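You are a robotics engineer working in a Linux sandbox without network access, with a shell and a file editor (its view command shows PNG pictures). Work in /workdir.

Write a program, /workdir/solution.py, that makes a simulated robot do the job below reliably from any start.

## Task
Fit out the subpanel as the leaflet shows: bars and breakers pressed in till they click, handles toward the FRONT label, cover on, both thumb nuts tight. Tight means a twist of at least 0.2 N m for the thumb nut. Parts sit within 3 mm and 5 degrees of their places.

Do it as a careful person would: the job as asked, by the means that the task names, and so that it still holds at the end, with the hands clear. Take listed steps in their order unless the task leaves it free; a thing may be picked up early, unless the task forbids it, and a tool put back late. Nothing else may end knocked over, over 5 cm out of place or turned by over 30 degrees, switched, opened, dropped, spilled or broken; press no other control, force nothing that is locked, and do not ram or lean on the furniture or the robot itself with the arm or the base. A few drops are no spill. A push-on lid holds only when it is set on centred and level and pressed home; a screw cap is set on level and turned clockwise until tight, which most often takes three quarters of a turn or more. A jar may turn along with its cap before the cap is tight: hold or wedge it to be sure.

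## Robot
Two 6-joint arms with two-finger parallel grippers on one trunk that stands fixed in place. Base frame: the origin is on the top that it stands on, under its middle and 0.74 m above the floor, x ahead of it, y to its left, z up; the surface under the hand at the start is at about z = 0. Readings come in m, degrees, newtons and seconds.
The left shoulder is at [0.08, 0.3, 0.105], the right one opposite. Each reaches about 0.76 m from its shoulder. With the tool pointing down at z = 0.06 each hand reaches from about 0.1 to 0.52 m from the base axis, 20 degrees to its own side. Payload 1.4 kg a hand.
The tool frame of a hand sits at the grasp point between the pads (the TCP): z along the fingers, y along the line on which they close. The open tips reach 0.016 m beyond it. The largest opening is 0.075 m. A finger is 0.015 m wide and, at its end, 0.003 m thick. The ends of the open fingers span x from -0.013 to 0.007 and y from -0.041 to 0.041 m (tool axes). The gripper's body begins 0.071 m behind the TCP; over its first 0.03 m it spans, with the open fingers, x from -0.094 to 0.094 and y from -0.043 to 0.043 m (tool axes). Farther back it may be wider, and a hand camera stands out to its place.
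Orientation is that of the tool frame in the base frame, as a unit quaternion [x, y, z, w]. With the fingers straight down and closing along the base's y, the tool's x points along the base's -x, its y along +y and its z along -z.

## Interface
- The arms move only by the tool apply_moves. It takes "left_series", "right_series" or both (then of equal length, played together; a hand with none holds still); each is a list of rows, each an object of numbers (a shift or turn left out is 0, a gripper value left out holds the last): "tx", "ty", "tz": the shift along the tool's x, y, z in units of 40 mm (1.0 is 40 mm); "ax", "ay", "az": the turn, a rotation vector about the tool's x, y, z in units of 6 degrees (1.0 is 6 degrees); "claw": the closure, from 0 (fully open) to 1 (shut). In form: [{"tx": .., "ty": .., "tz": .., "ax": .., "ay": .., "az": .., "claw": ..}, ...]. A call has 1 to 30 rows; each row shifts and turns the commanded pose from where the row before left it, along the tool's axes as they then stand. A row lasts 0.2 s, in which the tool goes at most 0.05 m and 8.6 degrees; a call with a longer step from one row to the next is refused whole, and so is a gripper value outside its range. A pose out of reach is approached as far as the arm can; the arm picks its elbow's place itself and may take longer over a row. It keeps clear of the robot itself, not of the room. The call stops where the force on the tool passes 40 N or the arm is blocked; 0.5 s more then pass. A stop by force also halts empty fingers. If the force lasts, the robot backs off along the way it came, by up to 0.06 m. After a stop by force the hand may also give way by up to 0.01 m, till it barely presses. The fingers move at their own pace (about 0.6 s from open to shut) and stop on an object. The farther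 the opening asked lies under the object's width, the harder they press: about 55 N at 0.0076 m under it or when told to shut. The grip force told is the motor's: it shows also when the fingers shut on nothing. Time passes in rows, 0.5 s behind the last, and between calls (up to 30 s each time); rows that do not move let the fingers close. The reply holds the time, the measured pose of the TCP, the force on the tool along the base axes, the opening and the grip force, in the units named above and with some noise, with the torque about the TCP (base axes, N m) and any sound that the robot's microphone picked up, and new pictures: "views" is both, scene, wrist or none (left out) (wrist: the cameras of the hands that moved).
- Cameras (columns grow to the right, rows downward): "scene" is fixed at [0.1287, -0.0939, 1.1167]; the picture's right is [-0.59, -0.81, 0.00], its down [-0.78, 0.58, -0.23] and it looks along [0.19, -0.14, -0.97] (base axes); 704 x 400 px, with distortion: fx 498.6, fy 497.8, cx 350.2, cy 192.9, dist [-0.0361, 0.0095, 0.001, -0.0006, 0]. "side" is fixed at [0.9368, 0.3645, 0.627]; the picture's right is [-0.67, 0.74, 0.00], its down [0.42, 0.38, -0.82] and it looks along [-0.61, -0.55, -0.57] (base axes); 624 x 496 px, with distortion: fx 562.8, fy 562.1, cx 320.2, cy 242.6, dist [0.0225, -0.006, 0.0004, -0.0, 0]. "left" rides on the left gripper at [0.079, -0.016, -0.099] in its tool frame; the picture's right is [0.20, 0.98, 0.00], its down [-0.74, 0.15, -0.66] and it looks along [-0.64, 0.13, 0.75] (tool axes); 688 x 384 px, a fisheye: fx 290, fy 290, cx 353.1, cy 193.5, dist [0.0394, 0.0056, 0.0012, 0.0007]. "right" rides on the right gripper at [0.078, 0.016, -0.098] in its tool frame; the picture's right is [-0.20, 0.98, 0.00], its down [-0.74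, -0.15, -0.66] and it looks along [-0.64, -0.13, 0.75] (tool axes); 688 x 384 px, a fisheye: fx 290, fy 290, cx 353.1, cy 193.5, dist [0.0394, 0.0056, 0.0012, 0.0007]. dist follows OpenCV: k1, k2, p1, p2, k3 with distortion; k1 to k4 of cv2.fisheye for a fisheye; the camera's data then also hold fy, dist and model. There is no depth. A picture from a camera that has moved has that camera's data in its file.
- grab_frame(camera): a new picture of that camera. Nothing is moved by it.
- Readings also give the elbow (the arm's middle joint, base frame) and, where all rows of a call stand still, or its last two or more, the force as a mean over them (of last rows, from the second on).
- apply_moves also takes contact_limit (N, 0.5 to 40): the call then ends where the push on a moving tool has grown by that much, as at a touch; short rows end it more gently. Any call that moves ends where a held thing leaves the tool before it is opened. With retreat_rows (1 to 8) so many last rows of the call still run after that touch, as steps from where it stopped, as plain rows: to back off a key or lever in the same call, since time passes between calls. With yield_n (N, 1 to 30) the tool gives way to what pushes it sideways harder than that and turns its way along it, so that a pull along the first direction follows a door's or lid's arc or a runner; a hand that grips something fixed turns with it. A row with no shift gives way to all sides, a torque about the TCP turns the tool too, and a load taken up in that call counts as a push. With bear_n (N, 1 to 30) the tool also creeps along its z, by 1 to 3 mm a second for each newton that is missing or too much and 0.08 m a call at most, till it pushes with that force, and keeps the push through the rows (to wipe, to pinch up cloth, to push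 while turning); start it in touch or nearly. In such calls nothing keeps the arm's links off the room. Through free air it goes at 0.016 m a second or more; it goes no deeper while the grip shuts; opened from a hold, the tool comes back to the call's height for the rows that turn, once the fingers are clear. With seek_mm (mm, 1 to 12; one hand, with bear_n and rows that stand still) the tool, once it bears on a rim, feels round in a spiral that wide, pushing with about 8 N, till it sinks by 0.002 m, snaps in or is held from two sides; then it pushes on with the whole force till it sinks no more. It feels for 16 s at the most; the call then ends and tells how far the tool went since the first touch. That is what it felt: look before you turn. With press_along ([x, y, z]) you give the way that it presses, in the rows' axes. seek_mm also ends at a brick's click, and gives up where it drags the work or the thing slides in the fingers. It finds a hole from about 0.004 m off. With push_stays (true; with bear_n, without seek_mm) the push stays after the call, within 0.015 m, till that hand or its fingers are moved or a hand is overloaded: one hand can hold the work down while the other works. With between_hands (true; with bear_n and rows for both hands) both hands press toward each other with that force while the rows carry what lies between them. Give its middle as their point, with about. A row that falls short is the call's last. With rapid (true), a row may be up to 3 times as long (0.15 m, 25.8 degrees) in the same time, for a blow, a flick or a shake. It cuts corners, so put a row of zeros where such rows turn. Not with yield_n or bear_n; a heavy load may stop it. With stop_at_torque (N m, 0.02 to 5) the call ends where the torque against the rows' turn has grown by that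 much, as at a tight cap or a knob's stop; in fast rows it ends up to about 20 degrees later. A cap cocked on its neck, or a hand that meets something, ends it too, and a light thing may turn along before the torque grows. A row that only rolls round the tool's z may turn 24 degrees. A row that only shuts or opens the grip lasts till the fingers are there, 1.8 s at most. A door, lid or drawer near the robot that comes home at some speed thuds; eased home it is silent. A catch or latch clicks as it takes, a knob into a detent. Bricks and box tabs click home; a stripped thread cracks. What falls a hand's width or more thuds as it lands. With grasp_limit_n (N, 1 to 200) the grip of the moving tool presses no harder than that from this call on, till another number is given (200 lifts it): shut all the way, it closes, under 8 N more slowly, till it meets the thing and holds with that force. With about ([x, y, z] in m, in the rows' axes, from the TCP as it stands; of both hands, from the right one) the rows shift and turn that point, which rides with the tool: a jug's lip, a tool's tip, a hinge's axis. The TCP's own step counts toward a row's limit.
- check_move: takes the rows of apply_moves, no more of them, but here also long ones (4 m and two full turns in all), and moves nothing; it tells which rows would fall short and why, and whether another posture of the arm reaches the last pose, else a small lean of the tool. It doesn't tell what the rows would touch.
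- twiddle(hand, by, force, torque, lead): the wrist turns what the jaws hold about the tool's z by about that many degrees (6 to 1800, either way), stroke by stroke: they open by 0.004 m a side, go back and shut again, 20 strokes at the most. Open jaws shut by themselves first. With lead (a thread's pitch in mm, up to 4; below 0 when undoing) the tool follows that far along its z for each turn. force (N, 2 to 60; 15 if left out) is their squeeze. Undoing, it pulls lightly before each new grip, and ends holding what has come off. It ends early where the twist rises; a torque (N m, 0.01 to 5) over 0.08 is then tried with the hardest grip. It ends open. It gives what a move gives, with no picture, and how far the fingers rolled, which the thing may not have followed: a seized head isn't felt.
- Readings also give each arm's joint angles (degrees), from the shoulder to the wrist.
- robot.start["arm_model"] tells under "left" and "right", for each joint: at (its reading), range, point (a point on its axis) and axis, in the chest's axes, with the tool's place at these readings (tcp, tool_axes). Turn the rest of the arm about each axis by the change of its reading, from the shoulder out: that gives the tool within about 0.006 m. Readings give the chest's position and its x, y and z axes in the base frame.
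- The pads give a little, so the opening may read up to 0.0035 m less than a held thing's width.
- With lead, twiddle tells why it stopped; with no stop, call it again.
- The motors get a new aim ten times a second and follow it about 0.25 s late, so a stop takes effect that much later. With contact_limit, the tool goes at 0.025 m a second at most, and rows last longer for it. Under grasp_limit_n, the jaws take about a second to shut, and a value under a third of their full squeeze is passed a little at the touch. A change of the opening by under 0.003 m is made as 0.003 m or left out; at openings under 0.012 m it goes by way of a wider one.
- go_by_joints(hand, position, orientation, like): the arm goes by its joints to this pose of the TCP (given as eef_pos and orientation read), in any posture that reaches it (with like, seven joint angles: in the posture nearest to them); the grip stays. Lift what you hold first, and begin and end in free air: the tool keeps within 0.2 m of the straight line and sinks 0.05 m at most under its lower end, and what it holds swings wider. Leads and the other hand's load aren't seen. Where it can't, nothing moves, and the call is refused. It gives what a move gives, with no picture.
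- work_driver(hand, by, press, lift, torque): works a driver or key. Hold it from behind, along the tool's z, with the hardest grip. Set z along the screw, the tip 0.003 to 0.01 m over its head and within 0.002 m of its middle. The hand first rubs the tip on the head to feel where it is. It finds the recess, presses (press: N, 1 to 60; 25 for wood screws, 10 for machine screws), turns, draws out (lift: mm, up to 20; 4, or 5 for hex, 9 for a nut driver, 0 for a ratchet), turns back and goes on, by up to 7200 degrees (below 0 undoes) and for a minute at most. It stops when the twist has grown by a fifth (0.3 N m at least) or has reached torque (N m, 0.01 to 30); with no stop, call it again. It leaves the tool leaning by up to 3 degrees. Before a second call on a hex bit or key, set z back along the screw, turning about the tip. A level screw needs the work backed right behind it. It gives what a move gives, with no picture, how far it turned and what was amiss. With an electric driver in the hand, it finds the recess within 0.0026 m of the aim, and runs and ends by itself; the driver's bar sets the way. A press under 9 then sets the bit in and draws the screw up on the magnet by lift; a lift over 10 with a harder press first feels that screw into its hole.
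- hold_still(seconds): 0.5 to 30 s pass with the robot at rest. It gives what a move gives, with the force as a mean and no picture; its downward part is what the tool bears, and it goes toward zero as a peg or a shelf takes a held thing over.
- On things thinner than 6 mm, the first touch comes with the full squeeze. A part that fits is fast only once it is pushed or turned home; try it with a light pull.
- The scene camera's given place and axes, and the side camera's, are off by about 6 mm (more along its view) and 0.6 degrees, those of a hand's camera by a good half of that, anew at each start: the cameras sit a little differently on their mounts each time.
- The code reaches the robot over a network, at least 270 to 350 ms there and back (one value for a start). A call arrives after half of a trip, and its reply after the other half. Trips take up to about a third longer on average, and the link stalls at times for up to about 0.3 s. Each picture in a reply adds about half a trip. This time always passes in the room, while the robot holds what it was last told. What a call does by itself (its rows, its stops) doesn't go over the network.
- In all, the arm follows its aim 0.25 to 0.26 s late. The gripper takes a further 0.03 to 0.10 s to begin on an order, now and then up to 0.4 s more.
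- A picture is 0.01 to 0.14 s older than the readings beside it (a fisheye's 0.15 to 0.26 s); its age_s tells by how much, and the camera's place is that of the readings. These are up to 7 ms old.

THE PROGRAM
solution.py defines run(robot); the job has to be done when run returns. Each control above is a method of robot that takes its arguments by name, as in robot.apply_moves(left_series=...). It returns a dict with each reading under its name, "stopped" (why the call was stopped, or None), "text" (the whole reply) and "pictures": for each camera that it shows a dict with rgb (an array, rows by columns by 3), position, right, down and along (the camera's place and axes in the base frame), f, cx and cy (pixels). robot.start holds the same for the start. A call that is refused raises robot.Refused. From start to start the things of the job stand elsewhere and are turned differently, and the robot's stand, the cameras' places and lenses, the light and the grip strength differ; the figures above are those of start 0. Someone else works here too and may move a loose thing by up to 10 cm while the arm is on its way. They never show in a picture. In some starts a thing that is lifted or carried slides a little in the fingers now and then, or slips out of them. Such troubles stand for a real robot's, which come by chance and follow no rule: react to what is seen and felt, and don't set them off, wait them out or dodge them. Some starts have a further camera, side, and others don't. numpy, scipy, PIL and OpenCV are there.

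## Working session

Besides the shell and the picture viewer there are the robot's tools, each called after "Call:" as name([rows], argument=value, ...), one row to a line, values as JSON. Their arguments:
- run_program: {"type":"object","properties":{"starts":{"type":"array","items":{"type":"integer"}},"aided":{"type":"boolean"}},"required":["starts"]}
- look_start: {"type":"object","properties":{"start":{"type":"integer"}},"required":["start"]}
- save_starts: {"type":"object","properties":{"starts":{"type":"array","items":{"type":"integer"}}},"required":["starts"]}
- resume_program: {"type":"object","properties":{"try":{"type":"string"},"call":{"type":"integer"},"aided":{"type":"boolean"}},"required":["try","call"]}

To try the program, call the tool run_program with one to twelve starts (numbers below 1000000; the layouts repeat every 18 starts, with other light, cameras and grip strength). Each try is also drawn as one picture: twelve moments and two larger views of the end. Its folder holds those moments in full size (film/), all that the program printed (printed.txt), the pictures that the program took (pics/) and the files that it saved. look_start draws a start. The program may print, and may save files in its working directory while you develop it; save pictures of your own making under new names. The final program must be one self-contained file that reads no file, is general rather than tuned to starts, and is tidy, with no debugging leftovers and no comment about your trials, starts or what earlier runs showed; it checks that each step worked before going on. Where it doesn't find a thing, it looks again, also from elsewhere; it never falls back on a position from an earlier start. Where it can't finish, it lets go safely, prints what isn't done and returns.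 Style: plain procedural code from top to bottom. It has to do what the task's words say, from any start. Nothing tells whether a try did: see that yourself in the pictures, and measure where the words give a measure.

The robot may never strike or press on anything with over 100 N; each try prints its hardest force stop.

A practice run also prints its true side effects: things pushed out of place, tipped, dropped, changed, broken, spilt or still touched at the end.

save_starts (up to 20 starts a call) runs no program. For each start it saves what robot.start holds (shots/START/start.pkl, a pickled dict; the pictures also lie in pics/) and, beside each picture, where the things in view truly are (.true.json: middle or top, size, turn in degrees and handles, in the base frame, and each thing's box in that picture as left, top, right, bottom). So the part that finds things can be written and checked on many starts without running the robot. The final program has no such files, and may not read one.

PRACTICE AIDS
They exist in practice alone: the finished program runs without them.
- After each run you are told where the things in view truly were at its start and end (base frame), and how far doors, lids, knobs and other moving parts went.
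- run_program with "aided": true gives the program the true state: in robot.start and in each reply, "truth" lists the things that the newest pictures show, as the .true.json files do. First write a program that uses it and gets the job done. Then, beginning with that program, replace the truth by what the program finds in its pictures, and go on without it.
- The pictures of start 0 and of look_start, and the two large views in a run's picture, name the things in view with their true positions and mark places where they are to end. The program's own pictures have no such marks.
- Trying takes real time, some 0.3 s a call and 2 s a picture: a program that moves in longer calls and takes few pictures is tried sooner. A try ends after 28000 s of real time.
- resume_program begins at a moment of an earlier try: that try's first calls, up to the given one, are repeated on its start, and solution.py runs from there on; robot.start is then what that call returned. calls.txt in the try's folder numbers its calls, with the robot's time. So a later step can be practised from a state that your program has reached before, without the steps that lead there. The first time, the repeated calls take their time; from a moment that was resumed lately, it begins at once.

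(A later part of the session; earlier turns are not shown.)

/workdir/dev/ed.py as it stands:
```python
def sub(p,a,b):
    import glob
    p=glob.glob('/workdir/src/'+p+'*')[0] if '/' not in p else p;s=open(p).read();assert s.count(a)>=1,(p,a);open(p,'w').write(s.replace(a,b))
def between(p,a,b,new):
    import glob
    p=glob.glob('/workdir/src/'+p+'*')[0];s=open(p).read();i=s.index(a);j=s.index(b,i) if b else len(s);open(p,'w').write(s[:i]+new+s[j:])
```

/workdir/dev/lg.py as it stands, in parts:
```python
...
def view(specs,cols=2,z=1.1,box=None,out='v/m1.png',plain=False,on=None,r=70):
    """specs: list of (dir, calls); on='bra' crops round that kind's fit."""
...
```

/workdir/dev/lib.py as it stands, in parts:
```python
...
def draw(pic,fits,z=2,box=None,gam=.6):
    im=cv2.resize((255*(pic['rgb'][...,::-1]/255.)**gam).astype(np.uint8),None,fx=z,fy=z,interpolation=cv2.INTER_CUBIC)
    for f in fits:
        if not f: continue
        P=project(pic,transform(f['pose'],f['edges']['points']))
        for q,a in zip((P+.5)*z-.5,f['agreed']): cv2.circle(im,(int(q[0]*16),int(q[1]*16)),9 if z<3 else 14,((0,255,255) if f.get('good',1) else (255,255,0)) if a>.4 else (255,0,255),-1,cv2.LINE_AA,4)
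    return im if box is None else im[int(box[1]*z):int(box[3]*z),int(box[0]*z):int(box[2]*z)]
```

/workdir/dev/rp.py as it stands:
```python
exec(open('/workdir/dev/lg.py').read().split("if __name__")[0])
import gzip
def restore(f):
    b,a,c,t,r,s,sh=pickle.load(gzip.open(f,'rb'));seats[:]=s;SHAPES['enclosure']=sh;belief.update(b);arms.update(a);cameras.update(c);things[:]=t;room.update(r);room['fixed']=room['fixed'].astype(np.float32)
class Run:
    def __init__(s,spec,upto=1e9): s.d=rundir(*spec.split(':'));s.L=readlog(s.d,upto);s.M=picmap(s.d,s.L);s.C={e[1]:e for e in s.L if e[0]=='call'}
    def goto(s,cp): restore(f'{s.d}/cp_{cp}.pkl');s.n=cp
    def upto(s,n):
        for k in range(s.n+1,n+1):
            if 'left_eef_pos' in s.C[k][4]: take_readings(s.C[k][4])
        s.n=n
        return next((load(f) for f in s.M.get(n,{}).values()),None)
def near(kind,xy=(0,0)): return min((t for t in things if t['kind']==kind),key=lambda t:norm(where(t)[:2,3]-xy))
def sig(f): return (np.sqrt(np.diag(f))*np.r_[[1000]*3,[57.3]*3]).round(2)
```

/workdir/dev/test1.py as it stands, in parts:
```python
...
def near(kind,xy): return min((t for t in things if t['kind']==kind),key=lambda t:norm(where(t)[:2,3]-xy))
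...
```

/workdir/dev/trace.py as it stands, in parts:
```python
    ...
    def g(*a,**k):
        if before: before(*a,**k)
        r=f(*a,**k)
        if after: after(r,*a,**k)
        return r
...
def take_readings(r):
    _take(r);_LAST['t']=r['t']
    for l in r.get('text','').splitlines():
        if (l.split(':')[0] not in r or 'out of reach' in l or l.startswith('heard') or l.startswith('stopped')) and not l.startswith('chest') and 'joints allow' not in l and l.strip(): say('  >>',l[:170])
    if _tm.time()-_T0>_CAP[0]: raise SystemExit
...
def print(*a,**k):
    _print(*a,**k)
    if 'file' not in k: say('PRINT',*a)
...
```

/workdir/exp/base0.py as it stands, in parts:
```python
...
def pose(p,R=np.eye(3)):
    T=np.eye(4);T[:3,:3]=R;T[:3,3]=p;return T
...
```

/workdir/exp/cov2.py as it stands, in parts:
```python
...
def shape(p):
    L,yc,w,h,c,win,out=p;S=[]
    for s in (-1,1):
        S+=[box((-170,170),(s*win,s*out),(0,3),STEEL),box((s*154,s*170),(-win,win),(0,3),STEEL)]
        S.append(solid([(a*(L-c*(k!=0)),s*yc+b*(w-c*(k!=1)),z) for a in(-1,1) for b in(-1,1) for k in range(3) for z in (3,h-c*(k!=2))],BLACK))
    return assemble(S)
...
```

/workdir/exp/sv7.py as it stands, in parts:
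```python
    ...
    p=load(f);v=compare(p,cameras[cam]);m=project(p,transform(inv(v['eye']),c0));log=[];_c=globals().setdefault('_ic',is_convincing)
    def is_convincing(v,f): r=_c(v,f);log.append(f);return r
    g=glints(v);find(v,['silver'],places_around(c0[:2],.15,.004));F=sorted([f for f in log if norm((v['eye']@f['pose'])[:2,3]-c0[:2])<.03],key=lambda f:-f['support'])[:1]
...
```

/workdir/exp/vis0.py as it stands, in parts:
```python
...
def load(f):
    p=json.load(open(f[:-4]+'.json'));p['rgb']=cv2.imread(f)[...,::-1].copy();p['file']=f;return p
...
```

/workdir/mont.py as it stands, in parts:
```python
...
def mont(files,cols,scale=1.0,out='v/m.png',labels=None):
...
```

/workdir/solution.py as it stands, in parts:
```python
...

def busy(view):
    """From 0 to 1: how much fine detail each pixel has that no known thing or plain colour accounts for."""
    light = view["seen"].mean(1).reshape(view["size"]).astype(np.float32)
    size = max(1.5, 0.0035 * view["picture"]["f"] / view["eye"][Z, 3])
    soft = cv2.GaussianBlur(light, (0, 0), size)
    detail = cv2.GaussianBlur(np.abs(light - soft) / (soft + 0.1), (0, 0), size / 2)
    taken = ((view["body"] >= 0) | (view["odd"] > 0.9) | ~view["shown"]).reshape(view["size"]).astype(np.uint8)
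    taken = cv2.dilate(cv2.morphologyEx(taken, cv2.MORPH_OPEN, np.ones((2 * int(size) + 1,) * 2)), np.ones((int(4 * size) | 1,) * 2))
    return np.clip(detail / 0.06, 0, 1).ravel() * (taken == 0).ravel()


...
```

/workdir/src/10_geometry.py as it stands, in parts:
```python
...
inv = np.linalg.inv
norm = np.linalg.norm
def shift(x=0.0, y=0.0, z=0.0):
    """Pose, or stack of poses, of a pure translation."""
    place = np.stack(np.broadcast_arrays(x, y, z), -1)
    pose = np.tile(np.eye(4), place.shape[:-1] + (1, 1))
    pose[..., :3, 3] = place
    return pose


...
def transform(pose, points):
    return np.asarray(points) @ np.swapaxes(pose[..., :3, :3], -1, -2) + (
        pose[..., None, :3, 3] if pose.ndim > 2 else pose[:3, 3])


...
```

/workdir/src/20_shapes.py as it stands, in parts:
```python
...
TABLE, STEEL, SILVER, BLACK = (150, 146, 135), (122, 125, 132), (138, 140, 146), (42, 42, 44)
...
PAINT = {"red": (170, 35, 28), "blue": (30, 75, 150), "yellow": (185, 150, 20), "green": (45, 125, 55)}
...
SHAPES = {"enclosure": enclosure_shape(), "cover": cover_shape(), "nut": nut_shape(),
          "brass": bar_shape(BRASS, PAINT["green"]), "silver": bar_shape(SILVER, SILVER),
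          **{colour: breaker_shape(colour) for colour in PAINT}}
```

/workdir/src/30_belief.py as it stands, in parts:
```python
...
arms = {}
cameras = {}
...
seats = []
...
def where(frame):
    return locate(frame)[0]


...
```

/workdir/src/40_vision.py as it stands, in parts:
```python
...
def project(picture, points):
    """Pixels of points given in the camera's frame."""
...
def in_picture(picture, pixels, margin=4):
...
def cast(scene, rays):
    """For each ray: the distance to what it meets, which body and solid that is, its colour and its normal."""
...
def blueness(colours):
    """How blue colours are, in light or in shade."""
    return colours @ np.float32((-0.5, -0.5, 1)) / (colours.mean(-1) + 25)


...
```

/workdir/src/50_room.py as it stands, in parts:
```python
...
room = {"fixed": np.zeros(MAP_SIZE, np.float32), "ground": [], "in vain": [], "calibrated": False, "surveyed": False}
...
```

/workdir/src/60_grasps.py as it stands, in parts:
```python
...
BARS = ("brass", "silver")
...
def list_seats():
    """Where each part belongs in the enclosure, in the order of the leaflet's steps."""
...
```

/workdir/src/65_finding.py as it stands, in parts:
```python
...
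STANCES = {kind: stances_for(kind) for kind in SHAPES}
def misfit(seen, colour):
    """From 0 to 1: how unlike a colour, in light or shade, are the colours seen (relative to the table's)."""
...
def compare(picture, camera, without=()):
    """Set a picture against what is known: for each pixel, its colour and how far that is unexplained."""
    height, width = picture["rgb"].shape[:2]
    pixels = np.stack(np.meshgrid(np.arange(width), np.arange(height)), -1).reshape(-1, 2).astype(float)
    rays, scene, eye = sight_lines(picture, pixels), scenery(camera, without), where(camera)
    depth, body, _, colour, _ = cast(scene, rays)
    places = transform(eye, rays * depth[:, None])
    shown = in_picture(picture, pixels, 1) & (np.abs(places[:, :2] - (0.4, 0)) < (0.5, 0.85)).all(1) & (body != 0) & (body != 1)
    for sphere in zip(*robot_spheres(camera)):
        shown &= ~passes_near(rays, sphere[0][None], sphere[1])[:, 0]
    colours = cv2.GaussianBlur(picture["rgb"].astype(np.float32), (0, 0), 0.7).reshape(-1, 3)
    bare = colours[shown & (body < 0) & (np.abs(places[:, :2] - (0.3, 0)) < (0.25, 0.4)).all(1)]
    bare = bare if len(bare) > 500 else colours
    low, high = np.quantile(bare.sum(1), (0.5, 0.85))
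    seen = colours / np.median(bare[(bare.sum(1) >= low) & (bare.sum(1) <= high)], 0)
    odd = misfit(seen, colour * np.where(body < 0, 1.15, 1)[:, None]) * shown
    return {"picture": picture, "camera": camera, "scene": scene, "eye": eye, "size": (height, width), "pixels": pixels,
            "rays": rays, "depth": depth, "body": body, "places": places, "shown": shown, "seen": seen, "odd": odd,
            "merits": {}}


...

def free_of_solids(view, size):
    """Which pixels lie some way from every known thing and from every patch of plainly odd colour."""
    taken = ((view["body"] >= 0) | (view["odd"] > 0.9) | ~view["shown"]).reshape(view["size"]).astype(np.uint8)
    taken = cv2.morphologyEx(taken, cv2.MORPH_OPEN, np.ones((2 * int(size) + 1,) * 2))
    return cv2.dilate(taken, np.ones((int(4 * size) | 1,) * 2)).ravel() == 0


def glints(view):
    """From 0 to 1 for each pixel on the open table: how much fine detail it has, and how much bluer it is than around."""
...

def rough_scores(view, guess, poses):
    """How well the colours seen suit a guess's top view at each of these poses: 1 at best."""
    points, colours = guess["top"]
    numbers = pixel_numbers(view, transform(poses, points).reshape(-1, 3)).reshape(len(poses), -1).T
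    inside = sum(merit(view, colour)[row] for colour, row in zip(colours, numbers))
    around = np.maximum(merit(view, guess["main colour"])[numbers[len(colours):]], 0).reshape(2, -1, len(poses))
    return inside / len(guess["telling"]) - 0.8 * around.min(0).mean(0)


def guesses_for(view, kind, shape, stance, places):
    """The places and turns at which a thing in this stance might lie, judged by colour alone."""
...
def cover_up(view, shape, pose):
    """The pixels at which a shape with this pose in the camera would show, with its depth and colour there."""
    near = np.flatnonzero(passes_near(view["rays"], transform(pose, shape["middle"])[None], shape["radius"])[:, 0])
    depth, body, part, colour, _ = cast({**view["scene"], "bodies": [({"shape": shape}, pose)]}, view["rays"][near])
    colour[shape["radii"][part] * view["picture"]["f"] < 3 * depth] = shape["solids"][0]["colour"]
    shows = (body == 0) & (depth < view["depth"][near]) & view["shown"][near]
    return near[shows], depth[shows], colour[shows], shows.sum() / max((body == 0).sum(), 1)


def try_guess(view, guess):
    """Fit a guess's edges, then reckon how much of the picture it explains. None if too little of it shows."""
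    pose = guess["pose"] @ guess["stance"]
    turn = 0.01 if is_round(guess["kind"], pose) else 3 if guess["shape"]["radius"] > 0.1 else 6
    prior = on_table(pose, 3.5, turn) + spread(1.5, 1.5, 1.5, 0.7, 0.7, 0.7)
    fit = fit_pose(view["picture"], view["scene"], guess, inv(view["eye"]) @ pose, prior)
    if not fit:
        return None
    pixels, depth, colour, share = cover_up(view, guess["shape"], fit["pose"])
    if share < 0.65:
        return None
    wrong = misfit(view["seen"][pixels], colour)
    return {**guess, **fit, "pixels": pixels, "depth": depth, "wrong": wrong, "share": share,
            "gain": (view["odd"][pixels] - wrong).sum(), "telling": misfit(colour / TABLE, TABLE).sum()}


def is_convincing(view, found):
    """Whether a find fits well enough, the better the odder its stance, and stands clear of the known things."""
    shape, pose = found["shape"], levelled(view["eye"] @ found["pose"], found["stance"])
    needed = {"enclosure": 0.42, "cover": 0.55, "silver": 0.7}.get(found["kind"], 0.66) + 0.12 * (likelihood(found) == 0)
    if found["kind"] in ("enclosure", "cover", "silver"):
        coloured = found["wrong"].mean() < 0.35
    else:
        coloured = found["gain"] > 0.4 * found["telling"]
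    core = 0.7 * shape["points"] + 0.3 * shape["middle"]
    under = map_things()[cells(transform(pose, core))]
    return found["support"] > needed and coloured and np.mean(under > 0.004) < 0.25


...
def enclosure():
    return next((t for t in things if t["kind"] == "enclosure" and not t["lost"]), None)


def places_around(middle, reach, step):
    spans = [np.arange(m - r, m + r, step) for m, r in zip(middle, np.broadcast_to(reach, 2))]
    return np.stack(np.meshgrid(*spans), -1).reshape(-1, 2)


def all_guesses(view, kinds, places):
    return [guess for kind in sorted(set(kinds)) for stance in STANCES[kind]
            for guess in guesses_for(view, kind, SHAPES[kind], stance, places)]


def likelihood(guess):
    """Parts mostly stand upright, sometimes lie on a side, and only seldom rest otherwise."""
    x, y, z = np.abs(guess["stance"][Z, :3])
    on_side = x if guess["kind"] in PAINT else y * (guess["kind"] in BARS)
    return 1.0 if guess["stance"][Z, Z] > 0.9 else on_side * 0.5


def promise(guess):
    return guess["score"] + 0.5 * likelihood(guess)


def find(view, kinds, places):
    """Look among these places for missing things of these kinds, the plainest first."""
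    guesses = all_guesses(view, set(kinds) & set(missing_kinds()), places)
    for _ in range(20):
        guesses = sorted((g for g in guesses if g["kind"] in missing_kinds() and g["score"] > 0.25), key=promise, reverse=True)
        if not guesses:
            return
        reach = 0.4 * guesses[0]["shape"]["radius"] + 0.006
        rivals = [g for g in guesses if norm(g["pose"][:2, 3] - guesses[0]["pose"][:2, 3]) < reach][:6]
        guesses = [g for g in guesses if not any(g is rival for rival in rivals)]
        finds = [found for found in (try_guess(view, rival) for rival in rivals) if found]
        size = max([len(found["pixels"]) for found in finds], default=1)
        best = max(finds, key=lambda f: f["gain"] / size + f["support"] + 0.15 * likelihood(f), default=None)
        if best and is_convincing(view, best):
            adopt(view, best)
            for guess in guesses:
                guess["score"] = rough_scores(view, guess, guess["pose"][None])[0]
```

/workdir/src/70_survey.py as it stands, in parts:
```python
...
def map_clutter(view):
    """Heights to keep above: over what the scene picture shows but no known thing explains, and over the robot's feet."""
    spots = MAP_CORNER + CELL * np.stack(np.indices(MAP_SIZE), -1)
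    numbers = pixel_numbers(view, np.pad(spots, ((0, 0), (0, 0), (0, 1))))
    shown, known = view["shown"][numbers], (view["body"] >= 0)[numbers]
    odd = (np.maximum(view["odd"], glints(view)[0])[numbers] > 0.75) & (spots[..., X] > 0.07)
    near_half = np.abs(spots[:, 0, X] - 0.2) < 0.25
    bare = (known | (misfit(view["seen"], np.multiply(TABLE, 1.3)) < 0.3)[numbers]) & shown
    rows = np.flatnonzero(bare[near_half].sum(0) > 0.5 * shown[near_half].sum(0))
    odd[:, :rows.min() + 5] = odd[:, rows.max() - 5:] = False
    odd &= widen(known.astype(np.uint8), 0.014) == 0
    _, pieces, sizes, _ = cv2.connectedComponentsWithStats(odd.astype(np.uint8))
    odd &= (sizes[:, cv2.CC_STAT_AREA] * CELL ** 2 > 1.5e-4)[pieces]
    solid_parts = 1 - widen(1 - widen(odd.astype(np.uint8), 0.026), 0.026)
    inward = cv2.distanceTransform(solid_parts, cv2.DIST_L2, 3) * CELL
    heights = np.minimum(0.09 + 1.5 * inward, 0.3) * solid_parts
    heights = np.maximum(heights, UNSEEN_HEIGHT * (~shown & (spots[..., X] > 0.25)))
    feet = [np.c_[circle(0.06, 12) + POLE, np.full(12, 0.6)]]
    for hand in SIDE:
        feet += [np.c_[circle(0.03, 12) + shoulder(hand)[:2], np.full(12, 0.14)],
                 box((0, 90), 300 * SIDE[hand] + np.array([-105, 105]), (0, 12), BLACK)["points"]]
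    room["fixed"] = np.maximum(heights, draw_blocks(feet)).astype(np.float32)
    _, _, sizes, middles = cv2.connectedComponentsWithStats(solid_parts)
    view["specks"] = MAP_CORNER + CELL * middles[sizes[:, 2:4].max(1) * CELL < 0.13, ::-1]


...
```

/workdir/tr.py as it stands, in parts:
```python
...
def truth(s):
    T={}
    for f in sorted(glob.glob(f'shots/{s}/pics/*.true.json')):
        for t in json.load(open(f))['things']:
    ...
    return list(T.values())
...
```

View /workdir/v/m1.png

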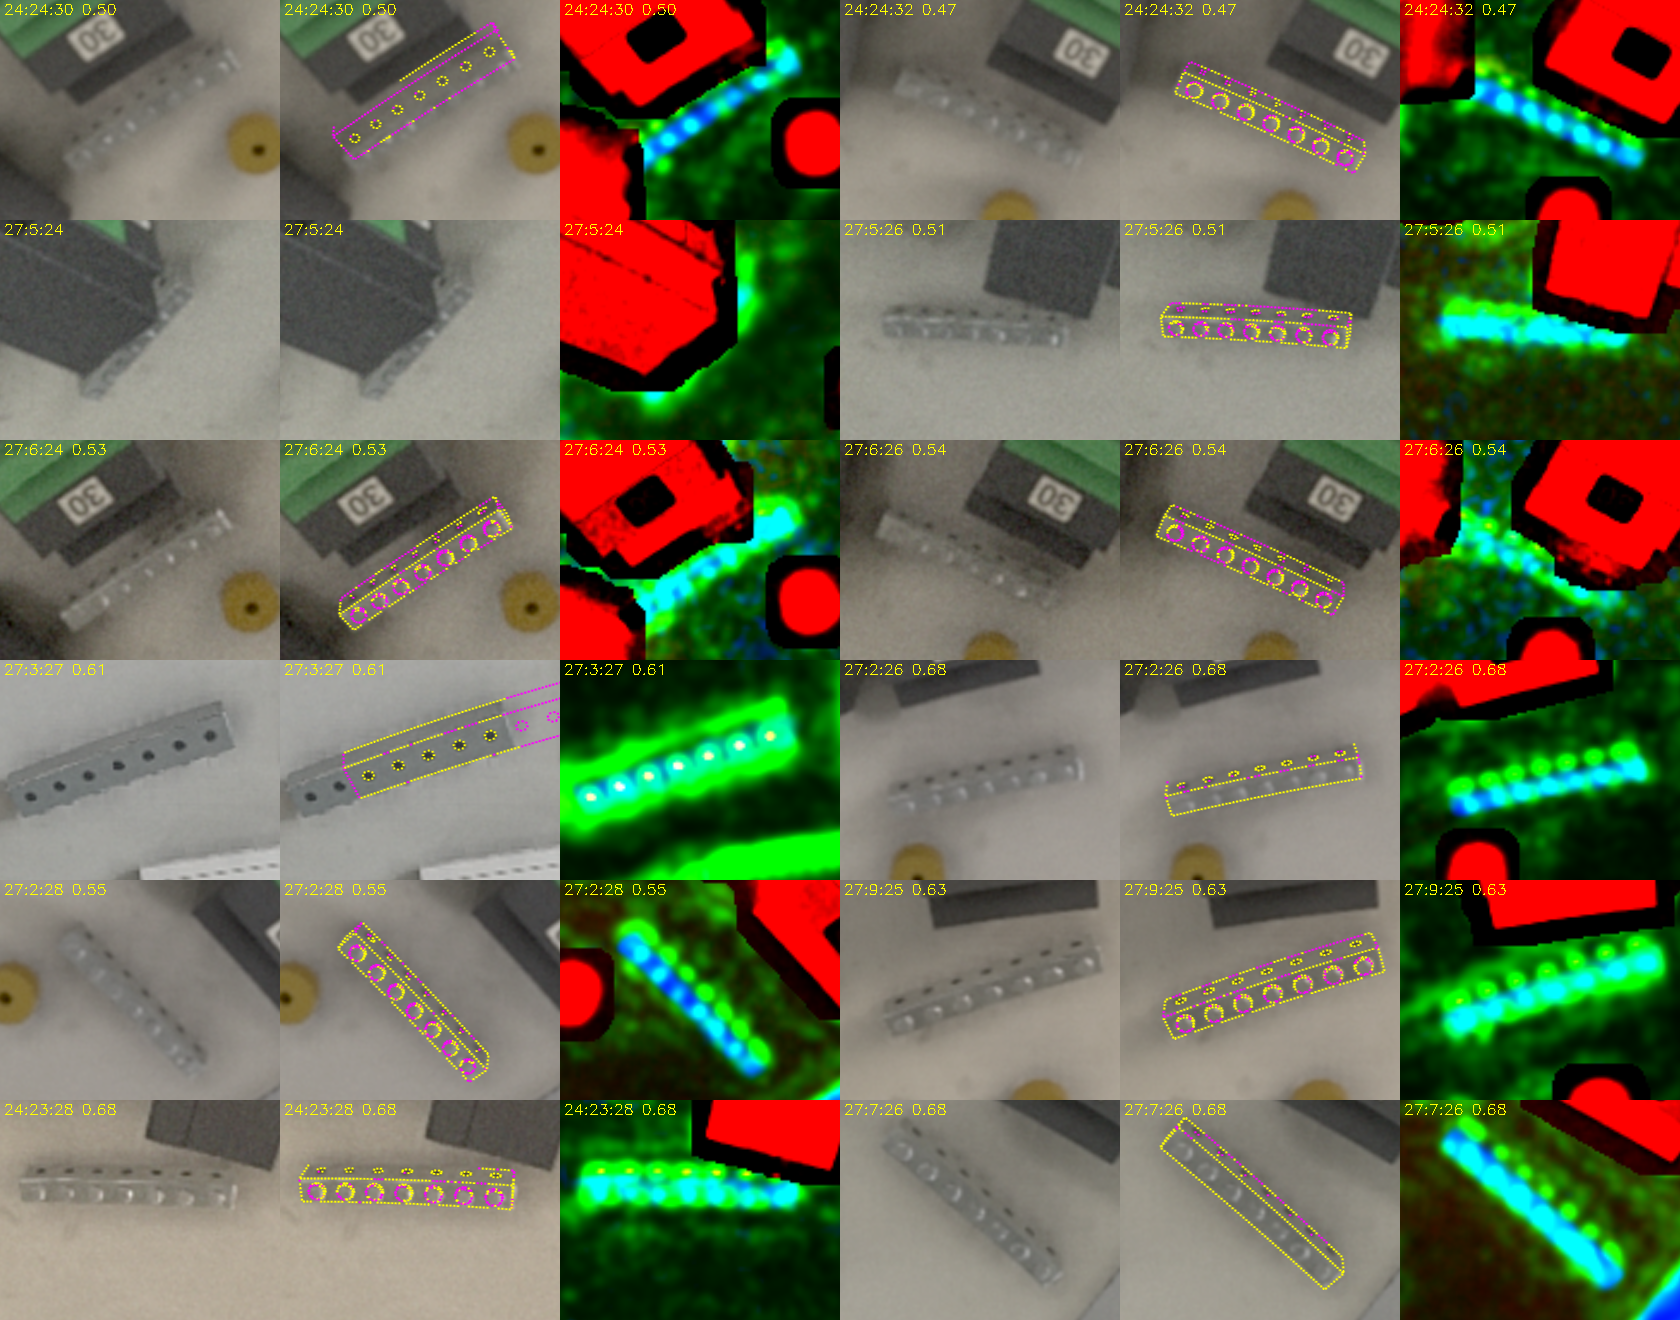

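```bash
cd /workdir; python - <<'E'
exec(open('/workdir/dev/ed.py').read())
between('65_','def free_of_solids','def rough_scores','''def free_of_solids(view, margin):
    """Which pixels lie more than a margin from every known thing and from every patch of plainly odd colour."""
    taken = ((view["body"] >= 0) | (view["odd"] > 0.9) | ~view["shown"]).reshape(view["size"]).astype(np.uint8)
    taken = cv2.morphologyEx(taken, cv2.MORPH_OPEN, np.ones((int(2 * view["grain"]) | 1,) * 2))
    return cv2.dilate(taken, np.ones((int(2 * margin) | 1,) * 2)) == 0


def busy(view):
    """From 0 to 1 for each pixel on the open table: how much fine detail it has."""
    light, grain = view["seen"].mean(1).reshape(view["size"]).astype(np.float32), view["grain"]
    soft = cv2.GaussianBlur(light, (0, 0), grain)
    detail = cv2.GaussianBlur(np.abs(light - soft) / (soft + 0.1), (0, 0), grain / 2)
    return (np.clip(detail / 0.06, 0, 1) * free_of_solids(view, 2 * grain)).ravel()


def silvery(view):
    """From 0 to 1 for each pixel on the open table: how clearly it is in a narrow streak that is bluer than around."""
    colours, grain = 150 * view["seen"].reshape(*view["size"], 3).astype(np.float32), view["grain"]
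    blue = cv2.GaussianBlur(blueness(colours), (0, 0), grain / 3) * free_of_solids(view, 3)
    blue -= cv2.morphologyEx(blue, cv2.MORPH_OPEN, np.ones((int(7 * grain) | 1,) * 2))
    return (np.clip((blue - 0.01) / 0.03, 0, 1) * free_of_solids(view, 3)).ravel()


def merit(view, colour):
    """For each pixel, how much speaks for a new surface of this colour there."""
    colour = tuple(colour)
    if colour not in view["merits"]:
        news = 0.2 * busy(view) + 0.9 * silvery(view) if colour == SILVER else view["odd"]
        view["merits"][colour] = (news - 1.6 * misfit(view["seen"], colour)) * view["shown"]
    return view["merits"][colour]


''')
sub('70_','glints(view)[0]','busy(view)')
sub('65_','''            "merits": {}}''','''            "grain": max(1.5, 0.0035 * picture["f"] / eye[Z, 3]), "merits": {}}''')
sub('65_','''    depth, body, part, colour, _ = cast({**view["scene"], "bodies": [({"shape": shape}, pose)]}, view["rays"][near])
    colour[shape["radii"][part] * view["picture"]["f"] < 3 * depth] = shape["solids"][0]["colour"]
''','''    depth, body, part, colour, normal = cast({**view["scene"], "bodies": [({"shape": shape}, pose)]}, view["rays"][near])
    colour[shape["radii"][part] * view["picture"]["f"] < 3 * depth] = shape["solids"][0]["colour"]
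    colour[(colour == SILVER).all(1) & (normal @ view["scene"]["table"][:3, Z] < 0.7)] = TABLE
''')
between('65_','    wrong = misfit(view["seen"][pixels], colour)\n    return {**guess','def is_convincing','''    wrong = misfit(view["seen"][pixels], colour)
    gains, telling = view["odd"][pixels] - wrong, misfit(colour / TABLE, TABLE)
    if guess["kind"] == "silver":
        telling = (colour == SILVER).all(1)
        gains = telling * (1.6 * np.maximum(merit(view, SILVER)[pixels], 0) - 0.6)
    return {**guess, **fit, "pixels": pixels, "depth": depth, "wrong": wrong, "gain": gains.sum(), "telling": telling.sum()}


''')
sub('65_','"silver": 0.7}','"silver": 0.45}')
sub('65_','in ("enclosure", "cover", "silver"):','in ("enclosure", "cover"):')
sub('65_','+ 0.15 * likelihood(f)','+ 0.2 * likelihood(f)')
E
cat > exp/sv6.py <<'E'
exec(open('/workdir/dev/rp.py').read())
part=int(sys.argv[1])
for d in sorted(glob.glob('/workdir/runs/02[47]_start*'))[part::2]:
    n,s=os.path.basename(d).split('_start');R=Run(f'{int(n)}:{s}',130);cps=sorted(int(os.path.basename(f)[3:-4]) for f in glob.glob(d+'/cp_*.pkl'));cp=cps[1]
    t=[t for t in truth(int(s)%18) if 'silver' in t['name']]
    if not t: continue
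    c0=np.array(t[0]['centre']);out=[];k=0;far=[]
    for c in sorted(R.M):
        if c==0 or c>cp: continue
        for cam,f in R.M[c].items():
            R.goto(cp);seats[:]=list_seats();take_readings(R.C[max(x for x in R.C if x<=c and 'left_eef_pos' in R.C[x][4])][4])
            for th in things: th['lost']=th['kind'] not in('enclosure','cover')
            p=load(f);q=transform(inv(where(cameras[cam])),c0);inview=in_picture(p,project(p,q),25) and norm(q)<.33
            if (cam=='scene' and k) or (cam!='scene' and not inview and (c<20 or len(far)>3)): continue
            v=compare(p,cameras[cam])
            if cam=='scene':
                k=1;G=sorted([g for g in all_guesses(v,['silver'],places_around((0.33,0),(0.28,0.7),0.005)) if likelihood(g)],key=lambda g:-g['score']);ok=[norm(g['pose'][:2,3]-c0[:2])<.04 for g in G]
                E=where(enclosure())[:2,3];G=[g for g in G if norm(g['pose'][:2,3]-E)<.42];ok=[norm(g['pose'][:2,3]-c0[:2])<.04 for g in G]
                out.append(f"scene {max([g['score'] for g,o in zip(G,ok) if o],default=0):.2f} vs {max([g['score'] for g,o in zip(G,ok) if not o],default=0):.2f};")
            else:
                log=[];_c=globals().setdefault('_ic',is_convincing)
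                def is_convincing(v,f): r=_c(v,f);log.append((norm((v['eye']@f['pose'])[:2,3]-c0[:2])<.02,f['support'],f['gain']/max(f['telling'],1),r,int(np.argmax([np.allclose(x,f['stance']) for x in STANCES['silver']]))));return r
                find(v,['silver'],places_around(c0[:2] if inview else (where(arms[cam])@shift(z=.12))[:2,3],.15,.004));tr=[l for l in log if l[0]];fa=[l for l in log if not l[0]]
                F=(' F%.2f/%.2f%s'%(lambda l:(l[1],l[2],'!!' if l[3] else ''))(max(fa,key=lambda l:l[3]+min(l[1],l[2]))) if fa else '')
                if inview: out.append(f"{c}:"+(('T%.2f/%.2f%s s%d'%(lambda l:(l[1],l[2],'+' if l[3] else '-',l[4]))(tr[-1] if tr[-1][3] else tr[0])) if tr else 'none')+F+';')
                else: far.append(f'{c}:{F}')
    print(n,s,round(t[0]['tilt']),*out,'|',*far,flush=True)
E
export OMP_NUM_THREADS=1; python exp/sv6.py 0 > /tmp/a.txt & python exp/sv6.py 1; wait; cat /tmp/a.txt
```

```text
024 21 90 scene 0.69 vs 0.59; 24:T0.80/0.70+ s1; | 20: F0.32/0.32 26: F0.39/0.21 28: F0.27/0.09 30: F0.32/-0.60
024 24 0 scene 0.87 vs 0.79; 30:T0.46/0.83+ s0; 32:T0.46/0.90+ s0; | 20: F0.29/0.07 24: 26: F0.40/0.37 28: F0.29/0.50
024 27 0 scene 0.81 vs 0.78; 25:T0.71/0.95+ s0; | 21: F0.47/0.28 27: F0.33/0.32 29: F0.43/0.61 31: F0.36/0.23
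027 1 0 scene 0.78 vs 0.87; 24:T0.74/1.14+ s0; | 20: F0.35/0.37 26: F0.30/0.93
027 3 90 scene 0.00 vs 0.88; 27:T0.46/0.81+ s0 F0.32/0.50; | 21: F0.33/0.61 32: F0.38/0.84
027 5 0 scene 0.87 vs 0.86; 24:T0.37/0.15- s0 F0.39/0.89; 26:T0.51/1.04+ s0; | 20: F0.41/0.86 30: F0.33/0.81
027 7 0 scene 0.85 vs 0.92; 24:T0.70/1.07+ s0; 26:T0.65/1.09+ s0; | 20: F0.35/0.82 30: F0.48/1.16
027 9 0 scene 0.63 vs 0.89; 25:T0.61/0.80+ s0; | 21: F0.32/0.34 29: F0.82/0.60!!
024 18 0 scene 0.85 vs 0.43; 24:T0.71/1.04+ s0; 28:T0.68/1.11+ s0; 30:T0.64/1.07+ s0; | 20: F0.20/-0.18 26: F0.45/0.62 32: F0.30/0.40 37: F0.22/0.23
024 23 0 scene 0.72 vs 0.73; 28:T0.68/0.81+ s0; | 20: F0.32/0.52 24: 26: F0.40/0.39 30: F0.35/0.31
024 25 0 scene 0.78 vs 0.57; | 20: F0.07/0.00 24: 26: F0.33/1.09 30: F0.60/0.15
027 0 0 scene 0.90 vs 0.94; 24:T0.69/0.87+ s0; | 20: F0.32/0.64 28: F0.55/0.57
027 2 0 scene 0.84 vs 0.85; 26:T0.68/0.96+ s0; 28:T0.55/0.96+ s0; | 21: F0.35/0.49 33: F0.46/1.03
027 4 0 scene 0.84 vs 0.88; 24:T0.81/1.15+ s0; | 20: F0.42/0.52 26: F0.57/0.95
027 6 0 scene 0.72 vs 0.92; 24:T0.53/0.84+ s0; 26:T0.54/0.55+ s0 F0.40/0.85; | 20: F0.39/0.57 30: F0.34/0.85
027 8 0 scene 0.81 vs 0.93; 24:T0.84/1.00+ s0; 26:T0.83/0.96+ s0; | 20: F0.30/0.32 30: F0.42/0.82
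```

```bash
cd /workdir; cat > exp/sv7.py <<'E'
exec(open('/workdir/dev/rp.py').read())
ims=[];lab=[]
for spec in sys.argv[1:]:
    n,s,c=spec.split(':');c=int(c);R=Run(f'{n}:{s}',c+1);cp=sorted(int(os.path.basename(f)[3:-4]) for f in glob.glob(R.d+'/cp_*.pkl'))[1]
    (cam,f),=R.M[c].items();R.goto(cp);seats[:]=list_seats();take_readings(R.C[c][4])
    for th in things: th['lost']=th['kind'] not in('enclosure','cover')
    p=load(f);v=compare(p,cameras[cam]);log=[];_c=globals().setdefault('_ic',is_convincing)
    def is_convincing(v,f): r=_c(v,f);log.append(f);return r
    g=silvery(v),busy(v);find(v,['silver'],places_around((where(arms[cam])@shift(z=.12))[:2,3],.15,.004));F=sorted(log,key=lambda f:-min(f['support'],f['gain']/max(1,f['telling'])))[:1]
    m=project(p,F[0]['pose'][:3,3])
    for im in (draw(p,[],2),draw(p,F,2),cv2.resize((np.dstack([g[0].reshape(v['size']),g[1].reshape(v['size']),misfit(v['seen'],SILVER).reshape(v['size'])])*255).astype(np.uint8),None,fx=2,fy=2)):
        im=cv2.copyMakeBorder(im,200,200,200,200,0);c_=(m*2).astype(int)+200;ims.append(im[c_[1]-110:c_[1]+110,c_[0]-140:c_[0]+140]);lab.append(spec+''.join(' %.2f s%d'%(f['support'],np.argmax([np.allclose(x,f['stance']) for x in STANCES['silver']])) for f in F))
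mont(ims,6,1,'v/m1.png',lab)
E
OMP_NUM_THREADS=1 python exp/sv7.py 27:9:29 27:3:27 27:4:26 27:7:30 27:0:28 27:2:33 24:18:26 27:8:30
```

```text
(no output)
```

View /workdir/v/m1.png

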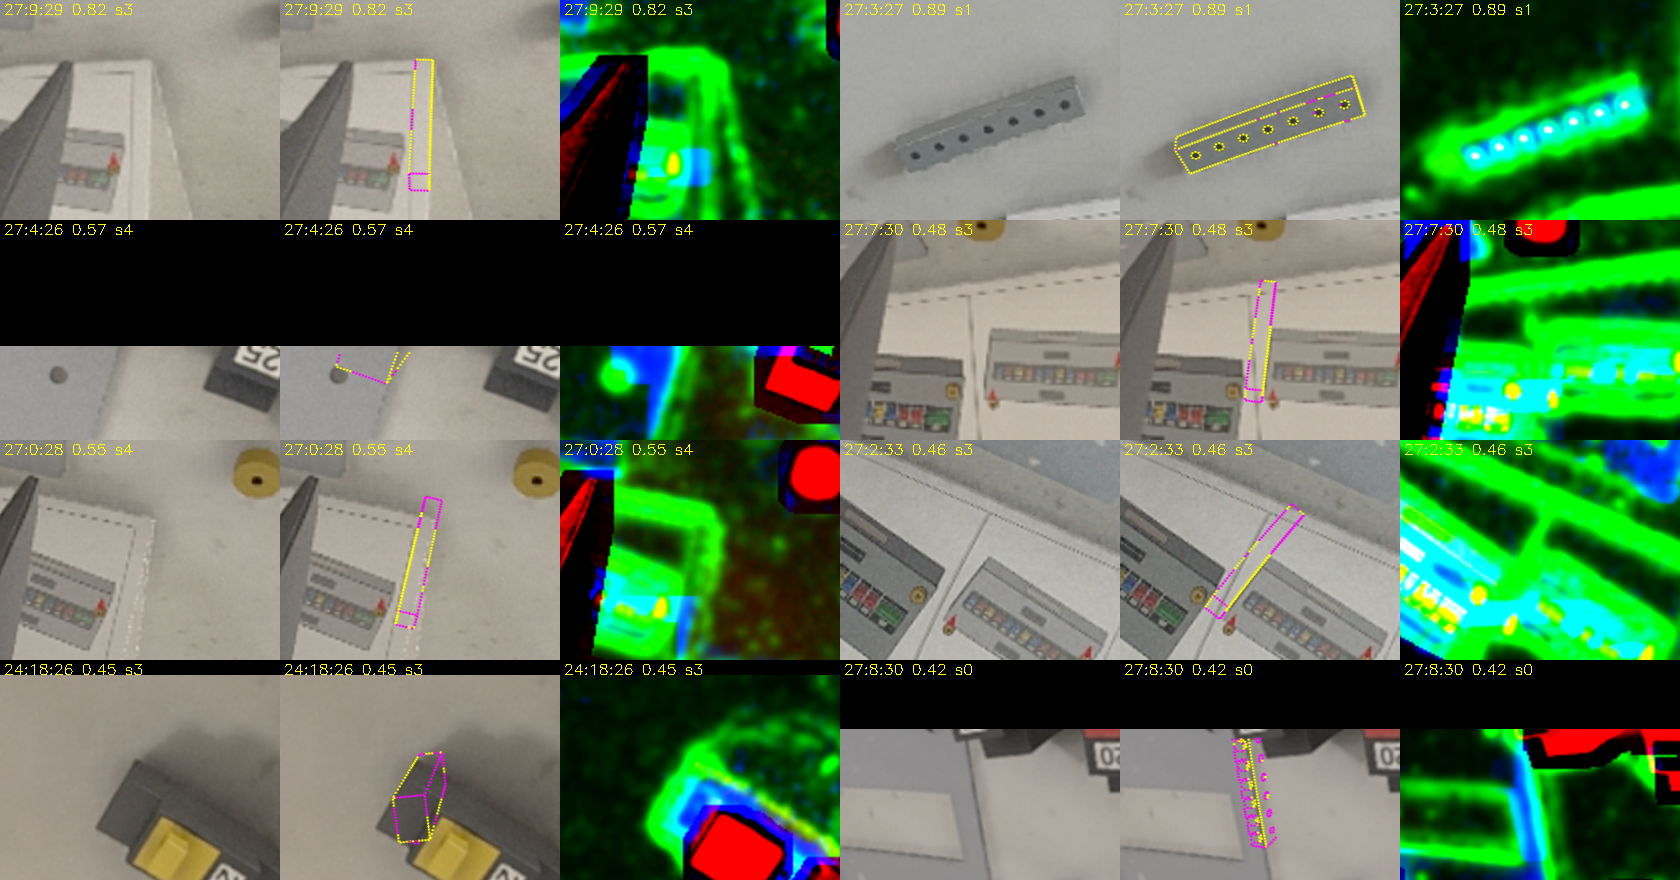

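```bash
cd /workdir; python - <<'E'
exec(open('/workdir/dev/ed.py').read())
between('65_','def all_guesses','def promise','''def likelihood(guess):
    """Parts mostly stand upright, sometimes lie on a side, and only seldom rest otherwise."""
    x, y, z = np.abs(guess["stance"][Z, :3])
    on_side = x if guess["kind"] in PAINT else y * (guess["kind"] in BARS)
    return 1.0 if guess["stance"][Z, Z] > 0.9 else on_side * 0.5


def may_rest(kind, stance):
    """Whether a stance is worth looking for: the odd ones once a part was lost, a bar on end only if it was left so."""
    lost = [where(thing) for thing in things if thing["lost"] and thing["kind"] == kind]
    if kind in BARS and abs(stance[Z, X]) > 0.9:
        return any(pose[Z, :3] @ stance[Z, :3] > 0.9 for pose in lost)
    return bool(lost) or len(room["in vain"]) > 20 or likelihood({"kind": kind, "stance": stance}) > 0


def all_guesses(view, kinds, places):
    return [guess for kind in sorted(set(kinds)) for stance in STANCES[kind] if may_rest(kind, stance)
            for guess in guesses_for(view, kind, SHAPES[kind], stance, places)]


''')
sub('65_','''        rivals = [g for g in guesses if norm(g["pose"][:2, 3] - guesses[0]["pose"][:2, 3]) < reach][:6]
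''','''        near = [g for g in guesses if norm(g["pose"][:2, 3] - guesses[0]["pose"][:2, 3]) < reach]
        rivals = [g for k, g in enumerate(near) if sum(other["stance"] is g["stance"] for other in near[:k]) < 2][:8]
''')
E
sed -i "s/for th in things: th\['lost'\]=th\['kind'\] not in('enclosure','cover')/things[:]=[th for th in things if th['kind'] in('enclosure','cover')];[th.update(lost=False) for th in things]/" exp/sv6.py exp/sv7.py
export OMP_NUM_THREADS=1; python exp/sv6.py 0 > /tmp/a.txt & python exp/sv6.py 1; wait; cat /tmp/a.txt
```

```text
024 21 90 scene 0.69 vs 0.59; 24:T0.80/0.70+ s1; | 20: 26: F0.15/0.00 28: F0.11/-0.00 30: F0.27/-0.59
024 24 0 scene 0.87 vs 0.79; 30:T0.46/0.83+ s0; 32:T0.46/0.90+ s0; | 20: 24: 26: F0.28/0.04 28: F0.14/0.44
024 27 0 scene 0.81 vs 0.78; 25:T0.66/0.95+ s0; | 21: F0.23/-0.10 27: F0.12/0.03 29: F0.20/0.17 31: F0.24/0.00
027 1 0 scene 0.78 vs 0.87; 24:T0.73/1.14+ s0; | 20: F0.30/0.43 26: F0.30/0.88
027 3 90 scene 0.00 vs 0.88; 27:T0.90/0.77+ s1 F0.32/0.75; | 21: F0.27/0.37 32: F0.36/0.46
027 5 0 scene 0.87 vs 0.86; 24:none F0.56/0.84!!; 26:T0.51/1.04+ s0; | 20: F0.36/0.31 30: F0.32/0.93
027 7 0 scene 0.85 vs 0.92; 24:T0.65/1.07+ s0; 26:T0.65/1.09+ s0; | 20: F0.34/0.47 30: F0.48/0.33
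027 9 0 scene 0.63 vs 0.89; 25:T0.61/0.80+ s0; | 21: F0.33/0.32 29: F0.32/0.77
024 18 0 scene 0.85 vs 0.43; 24:T0.71/1.04+ s0; 28:T0.68/1.11+ s0; 30:T0.64/1.07+ s0; | 20: 26: F0.34/0.26 32: F0.24/0.52 37: F0.58/-0.24
024 23 0 scene 0.72 vs 0.73; 28:T0.68/0.81+ s0; | 20: F0.11/-0.14 24: 26: F0.17/-0.07 30: F0.26/0.27
024 25 0 scene 0.78 vs 0.57; | 20: F0.24/-0.30 24: 26: F0.39/0.32 30: F0.30/-0.01
027 0 0 scene 0.90 vs 0.94; 24:T0.69/0.87+ s0; | 20: F0.19/0.69 28: F0.32/0.78
027 2 0 scene 0.84 vs 0.85; 26:T0.68/0.96+ s0; 28:T0.54/0.96+ s0; | 21: F0.35/0.49 33: F0.36/0.94
027 4 0 scene 0.84 vs 0.88; 24:T0.81/1.16+ s0; | 20: F0.24/0.25 26: F0.37/0.37
027 6 0 scene 0.72 vs 0.92; 24:T0.53/0.84+ s0; 26:T0.54/0.55+ s0 F0.43/0.72; | 20: F0.41/0.51 30: F0.37/0.38
027 8 0 scene 0.81 vs 0.93; 24:T0.84/1.00+ s0; 26:T0.83/0.96+ s0; | 20: F0.30/0.32 30: F0.42/0.82
```

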